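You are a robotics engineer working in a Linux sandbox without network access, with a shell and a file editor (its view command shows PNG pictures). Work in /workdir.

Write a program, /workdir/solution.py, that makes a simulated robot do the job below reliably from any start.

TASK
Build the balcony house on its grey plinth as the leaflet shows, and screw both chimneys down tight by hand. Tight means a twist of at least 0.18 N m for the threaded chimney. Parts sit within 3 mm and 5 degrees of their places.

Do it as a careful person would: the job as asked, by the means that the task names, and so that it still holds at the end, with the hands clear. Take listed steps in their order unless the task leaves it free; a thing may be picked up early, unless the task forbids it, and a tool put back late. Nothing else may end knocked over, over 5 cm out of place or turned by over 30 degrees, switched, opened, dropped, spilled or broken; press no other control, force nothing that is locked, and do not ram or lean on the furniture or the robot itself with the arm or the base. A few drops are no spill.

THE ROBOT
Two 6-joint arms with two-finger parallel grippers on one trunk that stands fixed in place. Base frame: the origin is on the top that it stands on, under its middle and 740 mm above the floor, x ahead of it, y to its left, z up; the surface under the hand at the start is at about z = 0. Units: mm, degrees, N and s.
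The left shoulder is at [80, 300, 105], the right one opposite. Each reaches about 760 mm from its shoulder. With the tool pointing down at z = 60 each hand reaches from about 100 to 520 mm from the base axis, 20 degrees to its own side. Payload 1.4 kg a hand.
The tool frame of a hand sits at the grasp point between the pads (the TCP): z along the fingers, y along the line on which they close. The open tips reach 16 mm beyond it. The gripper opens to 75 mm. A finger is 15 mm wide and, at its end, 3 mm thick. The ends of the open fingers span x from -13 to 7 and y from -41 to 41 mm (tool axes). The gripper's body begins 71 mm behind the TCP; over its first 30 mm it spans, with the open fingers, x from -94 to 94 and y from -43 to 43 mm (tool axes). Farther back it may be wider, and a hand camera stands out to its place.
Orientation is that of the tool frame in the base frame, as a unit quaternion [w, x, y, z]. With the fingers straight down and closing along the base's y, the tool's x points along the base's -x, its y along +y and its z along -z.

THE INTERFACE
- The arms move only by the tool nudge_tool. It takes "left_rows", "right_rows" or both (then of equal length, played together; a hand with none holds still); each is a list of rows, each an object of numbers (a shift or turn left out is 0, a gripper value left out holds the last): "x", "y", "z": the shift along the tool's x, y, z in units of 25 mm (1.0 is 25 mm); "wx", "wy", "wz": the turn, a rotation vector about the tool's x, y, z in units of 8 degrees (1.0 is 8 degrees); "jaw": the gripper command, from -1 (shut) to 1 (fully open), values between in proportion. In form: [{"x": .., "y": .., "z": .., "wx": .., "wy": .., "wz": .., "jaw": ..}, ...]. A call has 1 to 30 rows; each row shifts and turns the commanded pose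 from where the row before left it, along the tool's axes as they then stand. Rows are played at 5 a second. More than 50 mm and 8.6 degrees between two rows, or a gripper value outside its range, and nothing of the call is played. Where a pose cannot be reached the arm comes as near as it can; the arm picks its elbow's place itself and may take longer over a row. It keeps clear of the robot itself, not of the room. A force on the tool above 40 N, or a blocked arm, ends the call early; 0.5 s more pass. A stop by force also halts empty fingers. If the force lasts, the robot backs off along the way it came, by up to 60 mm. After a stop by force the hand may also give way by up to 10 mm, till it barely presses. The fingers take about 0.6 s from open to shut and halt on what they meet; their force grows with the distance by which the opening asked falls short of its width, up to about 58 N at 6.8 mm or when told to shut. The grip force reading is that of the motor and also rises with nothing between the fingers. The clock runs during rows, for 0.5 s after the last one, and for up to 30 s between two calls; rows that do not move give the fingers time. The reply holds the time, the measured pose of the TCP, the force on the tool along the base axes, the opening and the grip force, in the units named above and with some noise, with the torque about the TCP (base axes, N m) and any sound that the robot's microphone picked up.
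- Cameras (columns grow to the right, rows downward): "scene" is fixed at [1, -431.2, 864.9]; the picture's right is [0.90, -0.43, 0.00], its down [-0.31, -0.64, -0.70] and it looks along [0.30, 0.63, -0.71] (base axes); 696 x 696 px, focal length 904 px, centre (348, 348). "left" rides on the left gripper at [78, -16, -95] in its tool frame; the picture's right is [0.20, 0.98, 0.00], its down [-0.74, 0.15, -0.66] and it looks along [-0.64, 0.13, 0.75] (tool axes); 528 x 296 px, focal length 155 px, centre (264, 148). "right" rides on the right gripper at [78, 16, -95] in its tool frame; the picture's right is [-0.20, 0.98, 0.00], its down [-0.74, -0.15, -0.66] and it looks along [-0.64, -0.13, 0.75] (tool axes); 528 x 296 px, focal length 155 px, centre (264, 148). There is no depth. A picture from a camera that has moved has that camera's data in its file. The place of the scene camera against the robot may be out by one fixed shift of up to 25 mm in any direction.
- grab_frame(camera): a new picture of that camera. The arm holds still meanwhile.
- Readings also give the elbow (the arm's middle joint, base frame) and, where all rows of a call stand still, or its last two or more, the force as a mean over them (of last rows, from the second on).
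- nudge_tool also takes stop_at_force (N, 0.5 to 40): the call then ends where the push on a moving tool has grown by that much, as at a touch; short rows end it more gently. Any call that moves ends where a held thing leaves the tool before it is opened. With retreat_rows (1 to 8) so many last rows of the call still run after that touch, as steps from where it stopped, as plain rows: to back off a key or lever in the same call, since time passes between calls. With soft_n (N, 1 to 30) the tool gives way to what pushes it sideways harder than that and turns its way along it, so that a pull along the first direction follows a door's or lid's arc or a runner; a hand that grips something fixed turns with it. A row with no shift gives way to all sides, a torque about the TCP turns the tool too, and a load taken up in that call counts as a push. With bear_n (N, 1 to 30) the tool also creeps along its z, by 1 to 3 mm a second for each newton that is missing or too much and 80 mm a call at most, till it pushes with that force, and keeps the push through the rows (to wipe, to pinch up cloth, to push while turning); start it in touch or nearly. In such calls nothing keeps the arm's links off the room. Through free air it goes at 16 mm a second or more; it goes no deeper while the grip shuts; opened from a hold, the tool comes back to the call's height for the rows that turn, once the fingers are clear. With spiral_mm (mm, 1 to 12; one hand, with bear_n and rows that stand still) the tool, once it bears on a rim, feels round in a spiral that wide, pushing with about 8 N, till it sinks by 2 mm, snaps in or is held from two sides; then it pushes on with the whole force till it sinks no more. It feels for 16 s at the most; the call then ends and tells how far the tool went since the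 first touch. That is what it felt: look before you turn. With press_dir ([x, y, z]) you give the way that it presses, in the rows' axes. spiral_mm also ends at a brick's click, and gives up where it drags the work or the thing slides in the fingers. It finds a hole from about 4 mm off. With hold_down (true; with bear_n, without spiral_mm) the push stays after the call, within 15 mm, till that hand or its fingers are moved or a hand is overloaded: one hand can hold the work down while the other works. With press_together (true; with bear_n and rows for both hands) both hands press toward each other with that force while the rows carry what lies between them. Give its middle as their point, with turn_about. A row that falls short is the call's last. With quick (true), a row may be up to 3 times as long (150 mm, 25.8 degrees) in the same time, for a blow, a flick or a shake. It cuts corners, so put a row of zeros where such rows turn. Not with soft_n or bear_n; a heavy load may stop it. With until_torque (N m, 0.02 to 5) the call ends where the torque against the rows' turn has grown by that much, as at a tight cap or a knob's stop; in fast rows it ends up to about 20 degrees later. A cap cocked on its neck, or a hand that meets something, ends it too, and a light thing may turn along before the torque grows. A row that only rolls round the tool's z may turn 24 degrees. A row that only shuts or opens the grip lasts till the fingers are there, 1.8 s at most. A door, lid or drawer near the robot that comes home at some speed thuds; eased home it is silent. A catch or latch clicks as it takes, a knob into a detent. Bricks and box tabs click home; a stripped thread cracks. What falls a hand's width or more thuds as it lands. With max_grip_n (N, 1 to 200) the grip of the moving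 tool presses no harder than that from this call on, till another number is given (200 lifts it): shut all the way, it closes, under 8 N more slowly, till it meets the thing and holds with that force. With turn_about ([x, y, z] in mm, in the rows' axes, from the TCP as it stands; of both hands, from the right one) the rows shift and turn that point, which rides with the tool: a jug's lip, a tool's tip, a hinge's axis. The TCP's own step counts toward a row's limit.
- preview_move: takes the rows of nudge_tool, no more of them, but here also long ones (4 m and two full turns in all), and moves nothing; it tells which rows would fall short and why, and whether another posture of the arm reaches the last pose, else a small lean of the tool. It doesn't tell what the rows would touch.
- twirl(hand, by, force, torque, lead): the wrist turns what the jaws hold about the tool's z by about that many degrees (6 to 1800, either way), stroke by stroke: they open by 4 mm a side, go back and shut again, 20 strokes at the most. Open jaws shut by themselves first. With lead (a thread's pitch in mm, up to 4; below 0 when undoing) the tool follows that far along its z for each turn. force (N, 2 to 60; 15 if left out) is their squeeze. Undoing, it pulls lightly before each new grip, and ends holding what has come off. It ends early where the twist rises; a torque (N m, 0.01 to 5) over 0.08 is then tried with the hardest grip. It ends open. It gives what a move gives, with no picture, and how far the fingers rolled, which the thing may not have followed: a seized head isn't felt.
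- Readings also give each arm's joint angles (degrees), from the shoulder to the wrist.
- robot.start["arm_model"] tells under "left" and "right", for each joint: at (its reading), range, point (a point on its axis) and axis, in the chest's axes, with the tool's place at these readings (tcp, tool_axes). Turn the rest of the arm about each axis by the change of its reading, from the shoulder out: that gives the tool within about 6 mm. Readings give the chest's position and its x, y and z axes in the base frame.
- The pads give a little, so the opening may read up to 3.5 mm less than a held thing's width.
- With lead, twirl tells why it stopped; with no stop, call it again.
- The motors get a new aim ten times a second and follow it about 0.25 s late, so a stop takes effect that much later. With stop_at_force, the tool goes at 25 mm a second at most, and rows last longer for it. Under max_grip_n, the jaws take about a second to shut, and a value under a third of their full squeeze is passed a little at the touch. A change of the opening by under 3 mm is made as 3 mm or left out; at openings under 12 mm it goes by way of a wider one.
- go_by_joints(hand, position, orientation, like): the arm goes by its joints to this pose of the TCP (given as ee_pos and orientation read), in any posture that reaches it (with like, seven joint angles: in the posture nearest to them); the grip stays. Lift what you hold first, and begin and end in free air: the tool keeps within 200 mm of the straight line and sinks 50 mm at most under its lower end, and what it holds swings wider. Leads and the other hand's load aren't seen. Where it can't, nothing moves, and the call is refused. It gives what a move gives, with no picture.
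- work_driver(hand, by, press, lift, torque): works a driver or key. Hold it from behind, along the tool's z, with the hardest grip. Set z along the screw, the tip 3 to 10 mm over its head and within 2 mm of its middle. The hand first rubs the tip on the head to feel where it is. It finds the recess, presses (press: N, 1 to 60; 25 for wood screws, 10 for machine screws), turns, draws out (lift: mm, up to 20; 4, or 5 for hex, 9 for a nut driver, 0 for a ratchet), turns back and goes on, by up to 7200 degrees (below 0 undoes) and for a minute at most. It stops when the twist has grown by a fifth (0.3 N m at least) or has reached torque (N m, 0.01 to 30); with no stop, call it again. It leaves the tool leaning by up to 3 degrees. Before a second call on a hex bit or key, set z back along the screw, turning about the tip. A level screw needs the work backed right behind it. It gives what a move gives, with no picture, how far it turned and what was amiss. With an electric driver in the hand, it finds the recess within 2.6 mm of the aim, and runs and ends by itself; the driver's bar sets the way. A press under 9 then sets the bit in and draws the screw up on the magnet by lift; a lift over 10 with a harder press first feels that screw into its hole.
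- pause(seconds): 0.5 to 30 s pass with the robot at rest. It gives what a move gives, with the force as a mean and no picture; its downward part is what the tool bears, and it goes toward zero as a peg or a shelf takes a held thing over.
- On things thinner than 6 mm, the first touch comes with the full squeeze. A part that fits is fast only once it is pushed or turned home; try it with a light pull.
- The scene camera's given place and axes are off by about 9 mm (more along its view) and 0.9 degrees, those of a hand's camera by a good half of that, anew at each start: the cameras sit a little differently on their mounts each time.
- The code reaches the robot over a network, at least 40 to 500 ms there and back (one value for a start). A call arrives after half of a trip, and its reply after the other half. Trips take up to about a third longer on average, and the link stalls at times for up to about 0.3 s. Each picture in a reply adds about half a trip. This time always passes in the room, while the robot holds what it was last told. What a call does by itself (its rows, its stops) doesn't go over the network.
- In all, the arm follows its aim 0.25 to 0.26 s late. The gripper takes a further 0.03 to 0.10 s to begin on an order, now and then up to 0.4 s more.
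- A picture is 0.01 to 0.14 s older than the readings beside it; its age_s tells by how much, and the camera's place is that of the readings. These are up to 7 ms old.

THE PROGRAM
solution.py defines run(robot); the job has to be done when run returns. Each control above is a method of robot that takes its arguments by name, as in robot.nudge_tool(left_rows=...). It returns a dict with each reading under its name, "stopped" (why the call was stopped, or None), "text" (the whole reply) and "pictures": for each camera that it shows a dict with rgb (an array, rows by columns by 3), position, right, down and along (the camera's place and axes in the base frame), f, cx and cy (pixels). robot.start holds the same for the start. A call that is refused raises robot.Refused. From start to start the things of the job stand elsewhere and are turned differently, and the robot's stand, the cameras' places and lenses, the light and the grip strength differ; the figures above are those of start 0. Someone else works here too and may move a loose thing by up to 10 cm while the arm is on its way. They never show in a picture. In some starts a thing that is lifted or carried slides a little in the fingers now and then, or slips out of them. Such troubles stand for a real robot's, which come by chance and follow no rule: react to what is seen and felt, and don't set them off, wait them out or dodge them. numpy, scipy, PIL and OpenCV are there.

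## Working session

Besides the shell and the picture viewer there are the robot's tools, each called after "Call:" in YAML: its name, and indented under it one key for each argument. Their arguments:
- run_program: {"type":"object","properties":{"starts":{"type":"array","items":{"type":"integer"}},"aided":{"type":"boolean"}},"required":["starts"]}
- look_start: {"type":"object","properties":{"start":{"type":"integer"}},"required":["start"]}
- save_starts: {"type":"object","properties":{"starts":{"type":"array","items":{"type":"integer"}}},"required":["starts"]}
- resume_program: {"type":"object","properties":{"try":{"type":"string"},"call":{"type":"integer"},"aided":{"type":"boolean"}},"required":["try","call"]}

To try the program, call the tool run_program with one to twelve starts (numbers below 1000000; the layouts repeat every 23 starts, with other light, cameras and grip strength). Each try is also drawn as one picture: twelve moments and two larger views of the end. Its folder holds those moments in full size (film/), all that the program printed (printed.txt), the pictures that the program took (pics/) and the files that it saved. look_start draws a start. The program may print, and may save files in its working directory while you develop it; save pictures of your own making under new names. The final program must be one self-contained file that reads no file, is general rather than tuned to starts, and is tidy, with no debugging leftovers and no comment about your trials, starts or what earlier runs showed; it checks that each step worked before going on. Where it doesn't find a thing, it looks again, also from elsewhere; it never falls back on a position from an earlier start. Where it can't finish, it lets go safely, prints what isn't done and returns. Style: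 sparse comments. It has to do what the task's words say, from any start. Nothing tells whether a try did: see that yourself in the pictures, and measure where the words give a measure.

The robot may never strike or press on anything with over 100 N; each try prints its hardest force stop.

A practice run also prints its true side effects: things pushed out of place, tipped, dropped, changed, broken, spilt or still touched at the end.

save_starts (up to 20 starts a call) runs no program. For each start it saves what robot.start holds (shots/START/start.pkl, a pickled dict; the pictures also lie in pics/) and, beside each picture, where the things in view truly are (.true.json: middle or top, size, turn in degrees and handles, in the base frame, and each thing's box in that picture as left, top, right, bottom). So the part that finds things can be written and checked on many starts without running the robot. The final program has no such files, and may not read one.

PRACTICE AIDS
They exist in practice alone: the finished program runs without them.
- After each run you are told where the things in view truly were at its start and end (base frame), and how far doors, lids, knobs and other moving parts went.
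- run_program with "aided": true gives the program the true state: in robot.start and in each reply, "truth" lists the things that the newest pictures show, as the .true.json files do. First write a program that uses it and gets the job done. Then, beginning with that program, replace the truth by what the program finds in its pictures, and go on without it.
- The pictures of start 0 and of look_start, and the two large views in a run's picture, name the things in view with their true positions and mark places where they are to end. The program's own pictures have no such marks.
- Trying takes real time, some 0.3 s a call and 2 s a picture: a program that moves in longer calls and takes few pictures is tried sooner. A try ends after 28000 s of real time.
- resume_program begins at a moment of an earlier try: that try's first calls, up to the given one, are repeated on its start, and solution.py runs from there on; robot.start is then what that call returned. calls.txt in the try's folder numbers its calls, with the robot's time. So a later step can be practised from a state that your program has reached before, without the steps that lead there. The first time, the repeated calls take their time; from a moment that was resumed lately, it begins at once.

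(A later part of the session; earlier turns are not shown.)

```bash
cd /workdir && cat src/kin.py src/solid.py src/parts.py
```

```text
import collections
import functools
import itertools
import math

import cv2
import numpy as np
from scipy.spatial.transform import Rotation

# ---------------------------------------------------------------- poses and arm kinematics

SIDE = {"left": 1.0, "right": -1.0}
BOTH = (-1, 1)
UP = np.array([0.0, 0.0, 1.0])
LOW = np.array([-148.0, -88.0, 2.0, -88.0, 2.0, -118.0])
HIGH = np.array([173.0, 118.0, 175.0, 88.0, 178.0, 118.0])
UPPER, FORE, FORE_BEND, WRIST = 264.0, 252.24, 13.76, 74.05
HAND = np.array([44.0, 0.0, 166.3])
RANDOM = np.random.default_rng(1)


def norm(v):
    return np.sqrt(np.square(v).sum(-1))


def unit(v):
    return np.asarray(v, float) / (norm(v)[..., None] + 1e-12)


def wrap(a, period=360.0):
    return (a + period / 2) % period - period / 2


def heading(v):
    return np.degrees(np.arctan2(v[..., 1], v[..., 0]))


def rot(v):
    return Rotation.from_rotvec(v, degrees=True).as_matrix()


def rotvec(R):
    return Rotation.from_matrix(R).as_rotvec(degrees=True)


def turn(axis, degrees):
    a = np.radians(degrees)
    i, j = (axis + 1) % 3, (axis + 2) % 3
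    T = np.zeros(np.shape(a) + (4, 4))
    T[..., axis, axis] = T[..., 3, 3] = 1
    T[..., i, i] = T[..., j, j] = np.cos(a)
    T[..., j, i], T[..., i, j] = np.sin(a), -np.sin(a)
    return T


rx, ry, rz = (functools.partial(turn, axis) for axis in range(3))


def shift(p):
    T = np.zeros(np.shape(p)[:-1] + (4, 4)) + np.eye(4)
    T[..., :3, 3] = p
    return T


def raised(T, height):
    return shift(np.multiply.outer(height, UP)) @ T


def inv(T):
    out = np.zeros_like(T)
    out[..., :3, :3] = np.swapaxes(T[..., :3, :3], -1, -2)
    out[..., :3, 3:] = -out[..., :3, :3] @ T[..., :3, 3:]
    out[..., 3, 3] = 1
    return out


def apply(T, P):
    return np.asarray(P, float) @ T[:3, :3].T + T[:3, 3]


def apply_all(T, P):
    return P @ np.swapaxes(T[..., :3, :3], -1, -2) + T[..., None, :3, 3]


def twist(T):
    return np.concatenate([T[..., :3, 3], rotvec(T[..., :3, :3])], -1)


def untwist(x):
    T = shift(x[..., :3])
    T[..., :3, :3] = rot(x[..., 3:])
    return T


def apart(A, B):
    """Distance and angle between poses."""
    x = twist(inv(A) @ B)
    return norm(x[..., :3]), norm(x[..., 3:])


def straight(A, B, step):
    distance, angle = apart(A, B)
    share = np.linspace(0, 1, int(max(distance / step, angle / min(step, 7))) + 2)
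    return A @ untwist(share[:, None] * twist(inv(A) @ B))


def foot(hand):
    return np.array([60.0, 300 * SIDE[hand], 0.0])


def frames(hand, q):
    """The frames behind the six joints, and the tool's."""
    s, q = SIDE[hand], np.moveaxis(q, -1, 0)
    A = shift(foot(hand) + 105 * UP) @ rz(-s * q[0])
    B = A @ shift((20, 0, 0)) @ ry(q[1])
    C = B @ shift(UPPER * UP) @ ry(q[2] - FORE_BEND)
    D = C @ shift(FORE * UP) @ ry(q[3] + FORE_BEND)
    E = D @ shift(WRIST * UP) @ rx(-s * (q[4] - 90))
    F = E @ rz(-s * q[5])
    return A, B, C, D, E, F, F @ shift(HAND)


def fk(hand, q):
    return frames(hand, q)[-1]


def ik(hand, T):
    """Joint angles for tool poses; where one is out of reach the elbow comes out straight."""
    s = SIDE[hand]
    w = T[..., :3, 3] - T[..., :3, :3] @ HAND - foot(hand) - 105 * UP
    R = rz(-heading(w)) @ T
    pitch = np.arctan2(R[..., 0, 2], R[..., 2, 2]) % (2 * np.pi)
    swing = -np.degrees(np.arcsin(R[..., 1, 2].clip(-1, 1)))
    roll = heading((rx(-swing) @ ry(-np.degrees(pitch)) @ R)[..., 0])
    r = norm(w[..., :2]) - 20 - WRIST * np.sin(pitch)
    z = w[..., 2] - WRIST * np.cos(pitch)
    bend = np.arccos(((r * r + z * z - UPPER ** 2 - FORE ** 2) / (2 * UPPER * FORE)).clip(-1, 1))
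    q1 = np.degrees(np.arctan2(r, z) - np.arctan2(FORE * np.sin(bend), UPPER + FORE * np.cos(bend)))
    q2 = np.degrees(bend) + FORE_BEND
    return np.stack([-s * heading(w), q1, q2, np.degrees(pitch) - q1 - q2, 90 - s * swing, -s * roll], -1)


def gravity_moments(hand, q):
    """The moments of the arm's weight about its joints, in N m."""
    _, B, C, D, E, F, _ = frames(hand, q)
    b, c, d, e = (X[..., :3, 3] for X in (B, C, D, E))
    f = e + 70 * F[..., :3, 2]
    masses = [(1.5, (b + c) / 2), (1.0, (c + d) / 2), (0.85, (d + 3 * e) / 4), (0.7, f)]
    moments = np.zeros(np.shape(q))
    for k, pivot in enumerate((b, c, d, e)):
        axis = B[..., :3, 1] if k < 3 else -SIDE[hand] * D[..., :3, 0]
        lever = sum(m * (p - pivot) for m, p in masses[k:]) * 0.00981
        moments[..., k + 1] = lever[..., 0] * axis[..., 1] - lever[..., 1] * axis[..., 0]
    return moments
from kin import *

# ---------------------------------------------------------------- solids

(NOTHING, WHITE, STONE, STEEL, BLUE, RED, BROWN, CLAY, GREEN, YELLOW, WOOD, DARK, PAPER,
 ROBOT) = range(14)


def box(paint, x0, x1, y0, y1, z0, z1):
    ring = np.array([[x0, y0, z0], [x1, y0, z0], [x1, y1, z0], [x0, y1, z0]], float)
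    return paint, ring, ring + (0, 0, z1 - z0), "sharp"


def drum(paint, x, y, z0, z1, r0, r1=None, sides=16):
    a = (np.arange(sides) + 0.5) * 2 * np.pi / sides
    swell = 1 / math.cos(math.pi / sides) if sides <= 8 else 1.007
    ring = np.c_[np.cos(a), np.sin(a), 0 * a] * swell
    top = ring * (r1 or r0) + (x, y, z1)
    return paint, ring * r0 + (x, y, z0), top, "sharp" if sides <= 8 else "round"


def hole(x, y, z, r, paint=DARK):
    return drum(paint, x, y, z - 0.1, z + 0.02, r)[:3] + ("flat",)


def patch(paint, x0, x1, y, z0, z1):
    ring = np.array([[x0, y, z0], [x1, y, z0], [x1, y, z1], [x0, y, z1]], float)
    out = np.array([0, np.sign(y), 0])
    return paint, ring - 0.1 * out, ring + 0.02 * out, "flat"


def beam(paint, x0, x1, section):
    ring = np.array([[x0, y, z] for y, z in section], float)
    return paint, ring, ring + (x1 - x0, 0, 0), "sharp"


def limb(a, b, r):
    a, b = np.array(a, float), np.array(b, float)
    axes = np.linalg.svd([b - a])[2]
    ring = drum(ROBOT, 0, 0, 0, 0, r, sides=8)[1][:, :2] @ axes[1:]
    cap = unit(b - a) * 0.8 * r
    return ROBOT, ring + a - cap, ring + b + cap, "sharp"


class Shape:
    """A union of convex solids, each spanned by two rings of corners."""

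    def __init__(self, solids):
        self.paint = np.array([s[0] for s in solids])
        self.planes = np.zeros((len(solids), max(len(s[1]) for s in solids) + 2, 4))
        self.planes[..., 3] = 1
        self.corners = np.concatenate([np.r_[s[1], s[2]] for s in solids])
        self.low = np.array([np.r_[s[1], s[2]].min(0) for s in solids])
        self.high = np.array([np.r_[s[1], s[2]].max(0) for s in solids])
        self.middle = (self.low.min(0) + self.high.max(0)) / 2
        self.radius = norm(self.corners - self.middle).max()
        edges = []
        for k, (_, A, B, style) in enumerate(solids):
            n, centre = len(A), (A.mean(0) + B.mean(0)) / 2
            A2, B2 = np.roll(A, -1, 0), np.roll(B, -1, 0)
            normal = np.r_[np.cross(B2 - A, B - A2),
                           [np.cross(A, A2).sum(0), np.cross(B, B2).sum(0)]]
            on = np.r_[(A + A2 + B + B2) / 4, [A.mean(0), B.mean(0)]]
            normal = unit(normal * np.sign((normal * (on - centre)).sum(1))[:, None])
            self.planes[k, :n + 2] = np.c_[normal, (normal * on).sum(1)]
            for i in range(n):
                edges.append((B[i], B2[i], normal[i], normal[n + 1], False))
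                if style != "flat":
                    edges.append((A[i], A2[i], normal[i], normal[n], False))
                    edges.append((A[i], B[i], normal[i], normal[(i - 1) % n], style == "round"))
        self.a, self.b, self.n1, self.n2, self.round = (np.array(c) for c in zip(*edges))

    def cast(self, origin, rays):
        """Every hit, the nearest last: the ray's number, depth, paint and normal."""
        step = 1 / np.where(abs(rays) < 1e-9, 1e-9, rays).T[..., None]
        t0, t1 = ((corner - origin).T[:, None] * step for corner in (self.low, self.high))
        ray, solid = np.nonzero(np.maximum(t0, t1).min(0) > np.minimum(t0, t1).max(0).clip(0))
        planes = self.planes[solid, :, :3]
        rate = (planes @ rays[ray, :, None])[..., 0]
        rate[abs(rate) < 1e-9] = 1e-9
        t = (self.planes[..., 3] - self.planes[..., :3] @ origin)[solid] / rate
        enter = np.where(rate < 0, t, -np.inf)
        face, depth = enter.argmax(1), enter.max(1)
        hit = np.nonzero((depth < np.where(rate > 0, t, np.inf).min(1)) & (depth > 0))[0]
        hit = hit[np.argsort(-depth[hit])]
        return ray[hit], depth[hit], self.paint[solid[hit]], planes[hit, face[hit]]


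class Node:
    """A pose under a parent, with the spread (mm, degrees) allowed round its prior."""

    def __init__(self, T, parent=None, spread=(1,) * 6, shape=None):
        self.parent, self.shape = parent, shape
        self.put(T, spread)

    def put(self, T, spread):
        self.T, self.prior, self.spread = T, T, np.array(spread, float)

    @property
    def world(self):
        return self.T if self.parent is None else self.parent.world @ self.T

    @property
    def middle(self):
        return apply(self.world, self.shape.middle)

    def chain(self):
        return [self] + (self.parent.chain() if self.parent else [])


def cast(origin, rays, bodies):
    depth, paint = np.full(len(rays), 1e5), np.zeros(len(rays), int)
    normal, which = np.zeros((len(rays), 3)), np.full(len(rays), -1)
    for k, body in enumerate(bodies):
        W = body.world
        to = apply(W, body.shape.middle) - origin
        clear = to @ to - body.shape.radius ** 2
        near = np.nonzero(rays @ to > (math.sqrt(clear) if clear > 0 else -np.inf))[0]
        if len(near):
            i, d, p, n = body.shape.cast((origin - W[:3, 3]) @ W[:3, :3], rays[near] @ W[:3, :3])
            first = d < depth[near[i]]
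            i = near[i][first]
            depth[i], paint[i], normal[i], which[i] = d[first], p[first], n[first] @ W[:3, :3].T, k
    return depth, paint, normal, which
from solid import *

# ---------------------------------------------------------------- the kit and the robot's body

PEG_X = (-54, -18, 18, 54)


def storey(height, slots, half, frame, paint):
    solids = [box(WHITE, -70, 70, -10.5, 23.3, 0, height)]
    walls = [-70] + [x + k * half for x in slots for k in BOTH] + [70]
    solids += [box(WHITE, a, b, -20, -10.5, 0, height) for a, b in zip(walls[::2], walls[1::2])]
    for x in slots:
        solids.append(box(paint, x - half, x + half, -20, -10.5, 0, 4.7))
        solids += [box(paint, x + k * frame, x + k * (frame + 8), -23.3, -20, 0, height - 0.8)
                   for k in BOTH]
    return solids + [hole(45 * k, 0.3, height, 4.2) for k in BOTH]


def panel(paint, half, pane, sill):
    return [box(paint, -half, half, -4, 4, 0, 62.8)] + [
        patch(DARK, 1.3 * k, pane * k, -4, sill, 57) for k in BOTH]


SOLIDS = {
    "plinth": [box(STONE, -84.7, 84.7, -59.7, 59.7, 0, 19.7)]
    + [drum(STEEL, 45 * k, 28, 19.7, 212, 2.9) for k in BOTH]
    + [box(BLUE, 68 * k - 4.2, 68 * k + 4.2, -36.2, -27.8, 19.7, 90) for k in BOTH],
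    "ground storey": storey(70, [0], 18.5, 15, BLUE)
    + [patch(RED, 23 * k, 70 * k, -20, 0, 20) for k in BOTH]
    + [patch(BLUE, 34.3 * k, 55.7 * k, -20, 30, 55) for k in BOTH],
    "door": panel(GREEN, 18, 11.8, 40.2),
    "floor": [box(BROWN, -78, 78, -27.5, 47.5, 0, 6.8), box(BROWN, -78, 78, -47.5, -27.5, 0, 17.8)]
    + [hole(45 * k, 22.5, 6.8, 4.6) for k in BOTH] + [hole(x, -37.5, 17.8, 4.8) for x in PEG_X],
    "upper storey": storey(72, [-30, 30], 14.5, 11, RED),
    "shutter": panel(YELLOW, 14, 8.9, 43),
    "baluster": [drum(BLUE, 0, 0, *d, sides=12) for d in (
        (0, 10, 3.8), (10, 13.5, 6.3), (13.5, 19, 4.4, 6.2), (19, 29.3, 6.2, 4.4),
        (29.3, 32, 6.3), (32, 39.4, 2.9))],
    "handrail": [box(RED, -70, 70, -8, 8, 0, 10.8)] + [hole(x, 0, 10.8, 4) for x in PEG_X],
    "roof": [beam(CLAY, -88, 88, [(-46, 0), (46, 0), (46, 5), (11, 21.5), (-11, 21.5), (-46, 5)]),
             box(CLAY, -88, 88, -11, 11, 20, 36)] + [hole(45 * k, 0, 36, 4) for k in BOTH],
    "chimney": [drum(WHITE, 0, 0, *d, sides=8) for d in (
        (0, 24, 10.1), (24, 26.8, 12.1), (26.8, 30, 12.1, 5.8))] + [hole(0, 0, 30, 5.4)],
    "door rack": [box(WOOD, -85, 85, -15, 15, 0, 17.8)],
    "peg rack": [box(WOOD, -85, 85, -14, 14, 0, 15)]
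    + [hole(x, 0, 15, 5) for x in (-63, -21, 21, 63)],
    "leaflet": [beam(PAPER, -210, 210, [(-96.5, 0), (-94, 0), (39, 264), (37, 265)]),
                box(PAPER, -210, 210, -90, 96.5, 0, 1.5)],
}
SHAPES = {name: Shape(solids) for name, solids in SOLIDS.items()}

# Sections of a finger from its tip back: z, least x, inner and outer y.
FINGER = np.array([(14.6, -4.4, 0, 2.75), (3.6, -16, 0.4, 4.8), (-11.8, -29.3, 0.95, 7.6),
                   (-51.2, -63.5, 3.4, 24.2), (-62, -100, 4.1, 26)])
FINGER_FACE = 5.8
# Capsules round the arm: frame, two ends, radius.
LIMBS = [(0, (0, 0, -85), (5, 0, -30), 45), (1, (0, -16, 0), (0, 16, 0), 40),
         (1, (0, 0, 40), (0, 0, 230), 35), (2, (0, -16, 0), (0, 16, 0), 40),
         (2, (-55, -16, 20), (-55, 16, 20), 36), (2, (-52, 0, 40), (0, 0, 250), 31),
         (3, (0, -12, 0), (0, 12, 0), 34), (3, (-70, 0, 72), (0, 0, 72), 34),
         (3, (-10, 0, 20), (-10, 0, 60), 34), (5, (0, 0, 0), (0, 0, 65), 30)]
MAST = [((-12, 0, 0), (-12, 0, 35), 66), ((-15, 0, 60), (-165, 0, 580), 36),
        ((-155, 0, 600), (-145, 0, 740), 60)]


@functools.lru_cache(8)
def hand_shape(width, rim):
    half = width / 2
    solids = [box(ROBOT, -102, 8 + rim, -max(43, half + 26 + rim), max(43, half + 26 + rim), -130, -64 + rim)]
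    for k in BOTH:
        rings = [np.array([(x - rim, a - rim, z), (FINGER_FACE + rim, a - rim, z),
                           (FINGER_FACE + rim, b + rim, z), (x - rim, b + rim, z)]) + (0, half, rim)
                 for z, x, a, b in FINGER]
        solids += [(ROBOT, a * (1, k, 1), b * (1, k, 1), "sharp") for a, b in zip(rings, rings[1:])]
    return Shape(solids)


LIMB_SHAPES = {k: Shape([limb(a, b, r + 3) for j, a, b, r in LIMBS if j == k]) for k in (0, 1, 2, 3, 5)}
LIMB_SHAPES[6] = Shape([box(ROBOT, -15, 100, -36, 36, -135, -104)])
MAST_BODY = Node(np.eye(4), shape=Shape([limb(*m) for m in MAST]))
```

```bash
cd /workdir && cat src/see.py off.py vw.py
```

```text
from parts import *

# ---------------------------------------------------------------- pictures and model fitting

OPPONENT = np.array([[1 / 3, 1 / 3, 1 / 3], [1.0, -1.0, 0.0], [-0.45, -0.45, 0.9]], np.float32)
# Log colours against the table's: lightness and its spread, hue, saturation, its change with
# lightness, its spread, and the spread across the hue.
TONES = {NOTHING: (-0.1, 0.25, -55, 0.0, 0.0, 0.016, 0.02),
         WHITE: (0.3, 0.36, -56, 0.055, -0.08, 0.022, 0.02),
         STONE: (-0.2, 0.28, -53, 0.16, -0.06, 0.034, 0.02),
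         BLUE: (-1.0, 0.55, 113, 0.42, -0.08, 0.17, 0.06),
         RED: (-0.8, 0.55, -29, 0.89, -0.22, 0.22, 0.045),
         BROWN: (-0.85, 0.3, -44, 0.6, -0.3, 0.1, 0.035),
         CLAY: (-0.4, 0.33, -40, 0.72, -0.22, 0.085, 0.03),
         GREEN: (-0.57, 0.5, -139, 0.27, -0.14, 0.085, 0.08),
         YELLOW: (-0.15, 0.45, -72, 0.55, -0.31, 0.11, 0.04),
         WOOD: (-0.27, 0.38, -57, 0.5, -0.12, 0.075, 0.028)}
SHADED = 0.3


def camera_pose(picture):
    u, _, v = np.linalg.svd(np.array([picture["right"], picture["down"], picture["along"]]).T)
    T = shift(picture["position"])
    T[:3, :3] = u @ v
    return T


def lookup(image, uv, how=cv2.INTER_LINEAR):
    flat = (uv.reshape(-1, 2) - 0.5).clip(-9, 9999)
    grid = np.zeros((len(flat) // 128 * 128 + 128, 2), np.float32)
    grid[:len(flat)] = flat
    out = cv2.remap(image, grid.reshape(-1, 128, 2), None, how, borderMode=cv2.BORDER_REPLICATE)
    return out.reshape(len(grid), -1)[:len(flat)].reshape(uv.shape[:-1] + image.shape[2:])


def lattice(*ranges):
    return np.stack(np.meshgrid(*ranges, indexing="ij"), -1).astype(float)


def log_colour(rgb):
    return np.log(rgb + np.float32(8)) @ OPPONENT.T


class View:
    def __init__(self, picture, node, robot_bodies=(), grey=None):
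        self.rgb, self.f = np.asarray(picture["rgb"]), picture["f"]
        self.centre = np.array([picture["cx"], picture["cy"]])
        self.size = np.array(self.rgb.shape[1::-1])
        self.node, self.robot_bodies, self.grey = node, list(robot_bodies), grey

    @property
    def eye(self):
        return self.node.world[:3, 3]

    @property
    @functools.lru_cache(3)
    def image(self):
        return cv2.GaussianBlur(cv2.transform(self.rgb.astype(np.float32), OPPONENT), (0, 0), 0.55)

    @property
    @functools.lru_cache(2)
    def grain(self):
        """The edges' strength and direction, the angle doubled."""
        gx, gy = (cv2.Sobel(self.image, -1, *d, scale=1 / 8) for d in ((1, 0), (0, 1)))
        xx, yy, xy = (cv2.transform(a, np.ones((1, 3))) for a in (gx * gx, gy * gy, gx * gy))
        k = 1 / (xx + yy + (0.06 * (self.image[..., 0] + 30)) ** 2)
        return cv2.merge([(xx - yy) * k, 2 * xy * k])

    @property
    @functools.lru_cache(2)
    def paint_maps(self):
        return np.concatenate([(255 * self.paints(rows)).astype(np.uint8) for rows in
                               np.array_split(cv2.GaussianBlur(self.rgb, (0, 0), 0.7), 12)], 1)

    def paints(self, rgb):
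        """How likely each paint is for these colours."""
        light, a, b = np.moveaxis(log_colour(rgb) - np.float32(self.grey), -1, 0).copy()
        odds = np.zeros((ROBOT + 1,) + light.shape, np.float32)
        for paint, (l0, dl, hue, s0, slope, ds, dh) in TONES.items():
            c, s = math.cos(math.radians(hue)), math.sin(math.radians(hue))
            miss = (((light - l0) / dl) ** 2 + ((c * a + s * b - s0 - slope * (light - l0)) / ds) ** 2
                    + ((c * b - s * a) / dh) ** 2)
            odds[paint] = (dl * ds * dh) ** -0.7 / np.square(np.square(1 + miss / 5))
        odds /= odds.sum(0) + 0.5
        odds[PAPER], odds[DARK] = odds[WHITE], light < -0.5
        return odds

    def table_colours(self):
        uv = lattice(*(np.arange(3, n, 7) for n in self.size)).reshape(-1, 2)
        rays = self.rays(uv)
        p = self.eye - rays * self.eye[2] / np.minimum(rays[:, 2:], -1e-3)
        top = (abs(p[:, :2] - (290, 0)) < (240, 600)).all(1)
        return log_colour(lookup(self.rgb, uv[top][cast(self.eye, rays[top], self.robot_bodies)[3] < 0]))

    def project(self, P):
        c = apply(inv(self.node.world), P)
        return c[..., :2] / np.maximum(c[..., 2:], 1e-3) * self.f + self.centre

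    def rays(self, uv):
        d = np.concatenate([(uv - self.centre) / self.f, np.ones(uv.shape[:-1] + (1,))], -1)
        return unit(d) @ self.node.world[:3, :3].T

    def within(self, uv, rim=3):
        return ((uv > rim) & (uv < self.size - rim)).all(-1)


def commonest_grey(colours):
    colours = colours[(norm(colours[:, 1:]) < 0.22) & (colours[:, 0] > 3.8)]
    some = colours[::len(colours) // 400 + 1] / (0.3, 0.02, 0.02)
    crowd = norm(some[:, None] - some) < 1
    return some[crowd[crowd.sum(1).argmax()]].mean(0) * (0.3, 0.02, 0.02)


class Outline:
    """Points on the edges of a body that one view can see."""

    def __init__(self, view, body, others=(), gap=2.5):
        self.view, self.body = view, body
        shape, W = body.shape, body.world
        eye = apply(inv(W), view.eye)
        front1, front2 = (((eye - shape.a) * n).sum(1) > 0 for n in (shape.n1, shape.n2))
        edge = np.nonzero(np.where(shape.round, front1 != front2, front1 | front2))[0]
        a, b = shape.a[edge] - eye, shape.b[edge] - eye
        la, lb, length = norm(a), norm(b), norm(unit(a) - unit(b)) * view.f / gap
        count = np.ceil(length + 1e-6).astype(int)
        i = np.repeat(np.arange(len(edge)), count)
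        s = (np.arange(len(i)) - (np.cumsum(count) - count)[i] + 0.5) / count[i]
        s = s * la[i] / (s * la[i] + (1 - s) * lb[i])
        self.points, self.along = shape.a[edge[i]] + (b - a)[i] * s[:, None], unit(b - a)[i]
        self.weight = (length / count)[i] * np.where(apply(W, self.points)[:, 2] < 1, SHADED, 1)
        self.inward = np.zeros(len(i))
        uv, n = self.pixels()
        shown = view.within(uv) & (length[i] > 0.08)
        self.keep(shown)
        rays = view.rays(uv[shown] + n[shown] * np.array([0, -0.2, 0.2, -1.9, 1.9])[:, None, None])
        bodies = list(dict.fromkeys([body, *others, *view.robot_bodies])) if shown.any() else []
        depth, paint, normal, which = cast(view.eye, rays.reshape(-1, 3), bodies)
        depth, paint, which = (x.reshape(5, len(self.points)) for x in (depth, paint, which))
        normal = normal.reshape(rays.shape)

        def differ(j, k, limit):
            bent = ((normal[j] * normal[k]).sum(1) < limit) & (paint[j] != NOTHING)
            return (paint[j] != paint[k]) | bent

        reach = norm(self.points - eye)
        self.weight *= np.where(paint[1] != paint[2], 1.0, 0.5)
        self.weight *= np.where(differ(1, 3, -0.2) | differ(2, 4, -0.2), 0.3, 1.0)
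        sharp = ~shape.round[edge[i][shown]]
        self.weight *= np.where((differ(1, 3, 0.5) | differ(2, 4, 0.5)) & sharp, 0.5, 1.0)
        main = (which == 0) & (paint == shape.paint[0])
        self.inward = 1.0 * main[2] - main[1]
        hidden = ((paint == ROBOT) & (which > 0) & (depth < reach + 3)).any(0)
        self.keep((depth[0] > reach - 0.2) & differ(1, 2, 0.85) & ~hidden)
        self.anchor = self.pixels()[0]

    def keep(self, mask):
        for name in ("points", "along", "weight", "inward"):
            setattr(self, name, getattr(self, name)[mask])

    def pixels(self):
        uv, ahead = self.view.project(apply(self.body.world, [self.points, self.points + 0.05 * self.along]))
        return uv, unit(ahead - uv)[:, ::-1] * (-1, 1)

    def match(self, reach):
        """Finds the picture's edge across each point, within about reach pixels."""
        uv, n = self.pixels()
        s = np.arange(-math.ceil(2 * reach) - 3, math.ceil(2 * reach) + 4) * 0.5
        line = uv[:, None] + n[:, None] * s[:, None]
        side = 1.1 * (n[:, ::-1] * (1, -1))[:, None]
        taps = lookup(self.view.image, np.array([line - side, line, line + side]), cv2.INTER_CUBIC)
        mean = taps.mean(0)
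        slope, skew = norm(mean[:, 2:] - mean[:, :-2]), norm(taps[2] - taps[0])[:, 2:-2] / 2.2
        left, mid, right = slope[:, :-2], slope[:, 1:-1], slope[:, 2:]
        force = (mid - skew - 1.0).clip(0) / (mean[:, 2:-2, 0].clip(0) + 30)
        force = force / (force + 0.045) * ((mid >= left) & (mid > right))
        best = (force * np.exp(-(s[2:-2] / reach) ** 2 * 0.7)).argmax(1)
        left, mid, right, self.force = (x[np.arange(len(uv)), best] for x in (left, mid, right, force))
        offset = s[2:-2][best] + (0.25 * (right - left) / (2 * mid - left - right + 1e-6)).clip(-0.3, 0.3)
        self.normal, self.target = n, uv + n * offset[:, None]

    def residual(self):
        P, C = apply(self.body.world, self.points), self.view.node.world
        c = (P - C[:3, 3]) @ C[:3, :3]
        z = np.maximum(c[:, 2:], 1.0)
        x = c[:, :2] / z
        miss = ((x * self.view.f + self.view.centre - self.target) * self.normal).sum(1)
        pull = np.c_[self.normal, -(self.normal * x).sum(1)] * self.view.f / z @ C[:3, :3].T
        return miss, P, pull

    def support(self):
        miss = self.residual()[0]
        return (self.weight * (self.force / 0.45).clip(0, 1) * np.exp(-(miss / 0.8) ** 2)).sum()


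def normal_equations(outlines, nodes, scale):
    H = np.diag(np.concatenate([node.spread for node in nodes]) ** -2.0)
    g = H @ twist(np.array([inv(node.prior) @ node.T for node in nodes])).ravel()
    for o in outlines:
        carriers = o.body.chain()
        moving = [k for k, node in enumerate(nodes) if (node in carriers) != (node in o.view.node.chain())]
        if not moving:
            continue
        miss, P, pull = o.residual()
        w = o.weight * o.force / (1 + (miss / scale) ** 2) ** 2 / (0.45 * scale + 0.2) ** 2
        J = []
        for k in moving:
            W = nodes[k].world
            along = pull @ W[:3, :3] * (1 if nodes[k] in carriers else -1)
            J += [along, np.radians(np.cross((P - W[:3, 3]) @ W[:3, :3], along))]
        J, columns = np.hstack(J), (6 * np.array(moving)[:, None] + np.arange(6)).ravel()
        H[np.ix_(columns, columns)] += J.T @ (J * w[:, None])
        g[columns] += J.T @ (w * miss)
    return H, g


def align(views, bodies, nodes, others=(), reaches=(3.0, 2.0, 1.2), solve=np.linalg.solve):
    """Moves the nodes till the bodies' edges lie on those of the pictures."""
    others = [*bodies, *others]
    outlines = [Outline(v, b, others) for v in views for b in bodies]
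    for reach in reaches:
        outlines = [o if abs(o.pixels()[0] - o.anchor).max() < 1.5 else Outline(o.view, o.body, others)
                    for o in outlines if len(o.points)]
        outlines = [o for o in outlines if len(o.points)]
        for o in outlines:
            o.match(reach)
        for scale in (1.1 * reach, 0.6 * reach):
            steps = untwist(-solve(*normal_equations(outlines, nodes, scale)).reshape(-1, 6))
            for node, step in zip(nodes, steps):
                node.T = node.T @ step
    return outlines


def agreement(outlines, body=None, view=None):
    """The share of the expected edges that is seen, and their amount."""
    mine = [o for o in outlines if body in (None, o.body) and view in (None, o.view)]
    total = sum(o.weight.sum() for o in mine)
    return sum(o.support() for o in mine) / (total + 1.0), total


def colour_agreement(views, body, others):
    """The share of a body that shows its own paint, small patches counting for more."""
    seen, expected = np.zeros((2, ROBOT + 1))
    for view in views:
        uv = view.project(apply(body.world, body.shape.corners)).clip(0, view.size)
        low, high = uv.min(0), uv.max(0)
        uv = lattice(*np.linspace(low, high, 20).T).reshape(-1, 2)
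        _, paint, _, which = cast(view.eye, view.rays(uv), [body, *others, *view.robot_bodies])
        uv, paint = uv[which == 0], paint[which == 0]
        area = np.prod(high - low) ** 0.75
        np.add.at(expected, paint, area)
        odds = view.paints(lookup(view.rgb, uv))[paint, np.arange(len(uv))]
        np.add.at(seen, paint, area * np.minimum(2 * odds, 1))
    weight = np.sqrt(expected)
    weight[STEEL] = 0
    return (seen / (expected + 1e-9)) @ weight / (weight.sum() + 1e-9)


class Matcher:
    """Scores many poses at once against a picture's edges and the borders of one paint."""

    def __init__(self, view, paint=None):
        self.view, self.field, self.blurred = view, view.grain, {}
        if paint is not None:
            area = view.paint_maps[paint].astype(np.float32) / 255
            slopes = [cv2.Sobel(area, -1, *d, scale=0.4) for d in ((1, 0), (0, 1))]
            self.field = cv2.merge([view.grain, *slopes])

    def search(self, bodies, node, spread, others=(), blurs=(3.5, 2.4, 1.6, 1.0), count=2000):
        view = self.view
        outlines = [Outline(view, b, [*bodies, *others], gap=4) for b in bodies]
        P, n, w, inward = (np.concatenate(x) for x in zip(*[
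            (apply(o.body.world, o.points), o.pixels()[1], o.weight, o.inward) for o in outlines]))
        if len(P) < 4:
            return 0.0
        some = np.argsort(-w * RANDOM.uniform(0.3, 1, len(w)))[:80 + 12 * len(bodies)]
        wanted = np.c_[n[:, 0] ** 2 - n[:, 1] ** 2, 2 * n.prod(1), n * inward[:, None]] * w[:, None]
        wanted = np.float32(wanted[some, :self.field.shape[2]] / (w[some].sum() + 1.5)).ravel()
        local = np.float32(np.c_[apply(inv(node.world), P[some]), np.ones(len(some))].T)
        lens = np.c_[np.eye(3, 2) * view.f, np.r_[view.centre - 0.5, 1], np.zeros(3)]
        lens = lens @ inv(view.node.world) @ node.world
        x, spread = np.zeros((1, 6)), np.array(spread, float)
        for level, blur in enumerate(blurs):
            if blur not in self.blurred:
                self.blurred[blur] = cv2.GaussianBlur(self.field, (0, 0), blur)
            tries = count // 3 if level else count
            x = np.r_[x, x[np.arange(tries) % len(x)] + RANDOM.normal(size=(tries, 6)) * spread]
            c = (np.float32(lens @ untwist(x)).reshape(-1, 4) @ local).reshape(len(x), 3, -1)
            z = np.maximum(c[:, 2], 1)
            found = cv2.remap(self.blurred[blur], c[:, 0] / z, c[:, 1] / z, cv2.INTER_LINEAR)
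            score = found.reshape(len(x), -1) @ wanted
            x, spread = x[np.argsort(-score)[:max(3, count // 80 >> level)]], spread * (0.5 if level else 0.3)
        node.T = node.T @ (inv(untwist(x[0])) if node in view.node.chain() else untwist(x[0]))
        return score.max()
"""offline access to saved state: exec the dev build"""
import os,sys; os.environ['OPENBLAS_NUM_THREADS']='1'
import re
_src=''
for _m in 'kin solid parts see find arm plan watch job'.split():
    if os.path.exists(f'/workdir/src/{_m}.py'): exec(compile(re.sub(r'^from \w+ import \*$','',open(f'/workdir/src/{_m}.py').read(),flags=re.M),f'/workdir/src/{_m}.py','exec'))
exec(open('/workdir/dev.py').read())
def log(*a,level=1): print(*a)
def load(f): return Loader(open(f,'rb')).load()
def drawn(v,parts):
    im=v.rgb.copy(); rb=v.robot_bodies
    for b in list(parts)+rb:
        v.robot_bodies=rb if b in parts else []
        for uv in Outline(v,b,parts).pixels()[0].astype(int): im[uv[1],uv[0]]=(0,255,0) if b in parts else (255,0,255)
    v.robot_bodies=rb; return im
import cv2, numpy as np
def mont(ims, cols, path, scale=1.0, labels=None):
    ims=[cv2.resize(np.ascontiguousarray(i),None,fx=scale,fy=scale,interpolation=cv2.INTER_CUBIC if scale>1 else cv2.INTER_AREA) if scale!=1 else i.copy() for i in ims]
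    h=max(i.shape[0] for i in ims); w=max(i.shape[1] for i in ims)
    rows=(len(ims)+cols-1)//cols
    M=np.zeros((rows*h,cols*w,3),np.uint8)
    for k,i in enumerate(ims):
        i=np.ascontiguousarray(i)
        if labels: cv2.putText(i,str(labels[k]),(3,14),0,0.5,(255,255,0),1)
        M[k//cols*h:k//cols*h+i.shape[0],k%cols*w:k%cols*w+i.shape[1]]=i
    cv2.imwrite(path,M[...,::-1])
def overlay(view, outlines, k=3, pad=12, size=None, gamma=0.8, dots=True):
    uv=[o.pixels()[0] for o in outlines if o.view is view and len(o.points)]
    if not uv: uv=[np.array([[0,0],view.size],float)]
    uv=np.concatenate(uv); lo=uv.min(0)-pad; hi=uv.max(0)+pad
    if size: k=min(size[0]/(hi-lo)[0],size[1]/(hi-lo)[1],9); c=(lo+hi)/2; lo=c-np.array(size)/k/2; wh=size
    else: wh=tuple(((hi-lo)*k).astype(int))
    M=np.array([[k,0,(0.5-lo[0])*k-0.5],[0,k,(0.5-lo[1])*k-0.5]])
    im=(255*(cv2.warpAffine(view.rgb,M,wh,flags=cv2.INTER_CUBIC)/255)**gamma).astype(np.uint8)
    if dots:
        for p in (uv-lo)*k-0.5: cv2.circle(im,(int(p[0]*8),int(p[1]*8)),7,(0,255,0),-1,cv2.LINE_AA,3)
    return im
```

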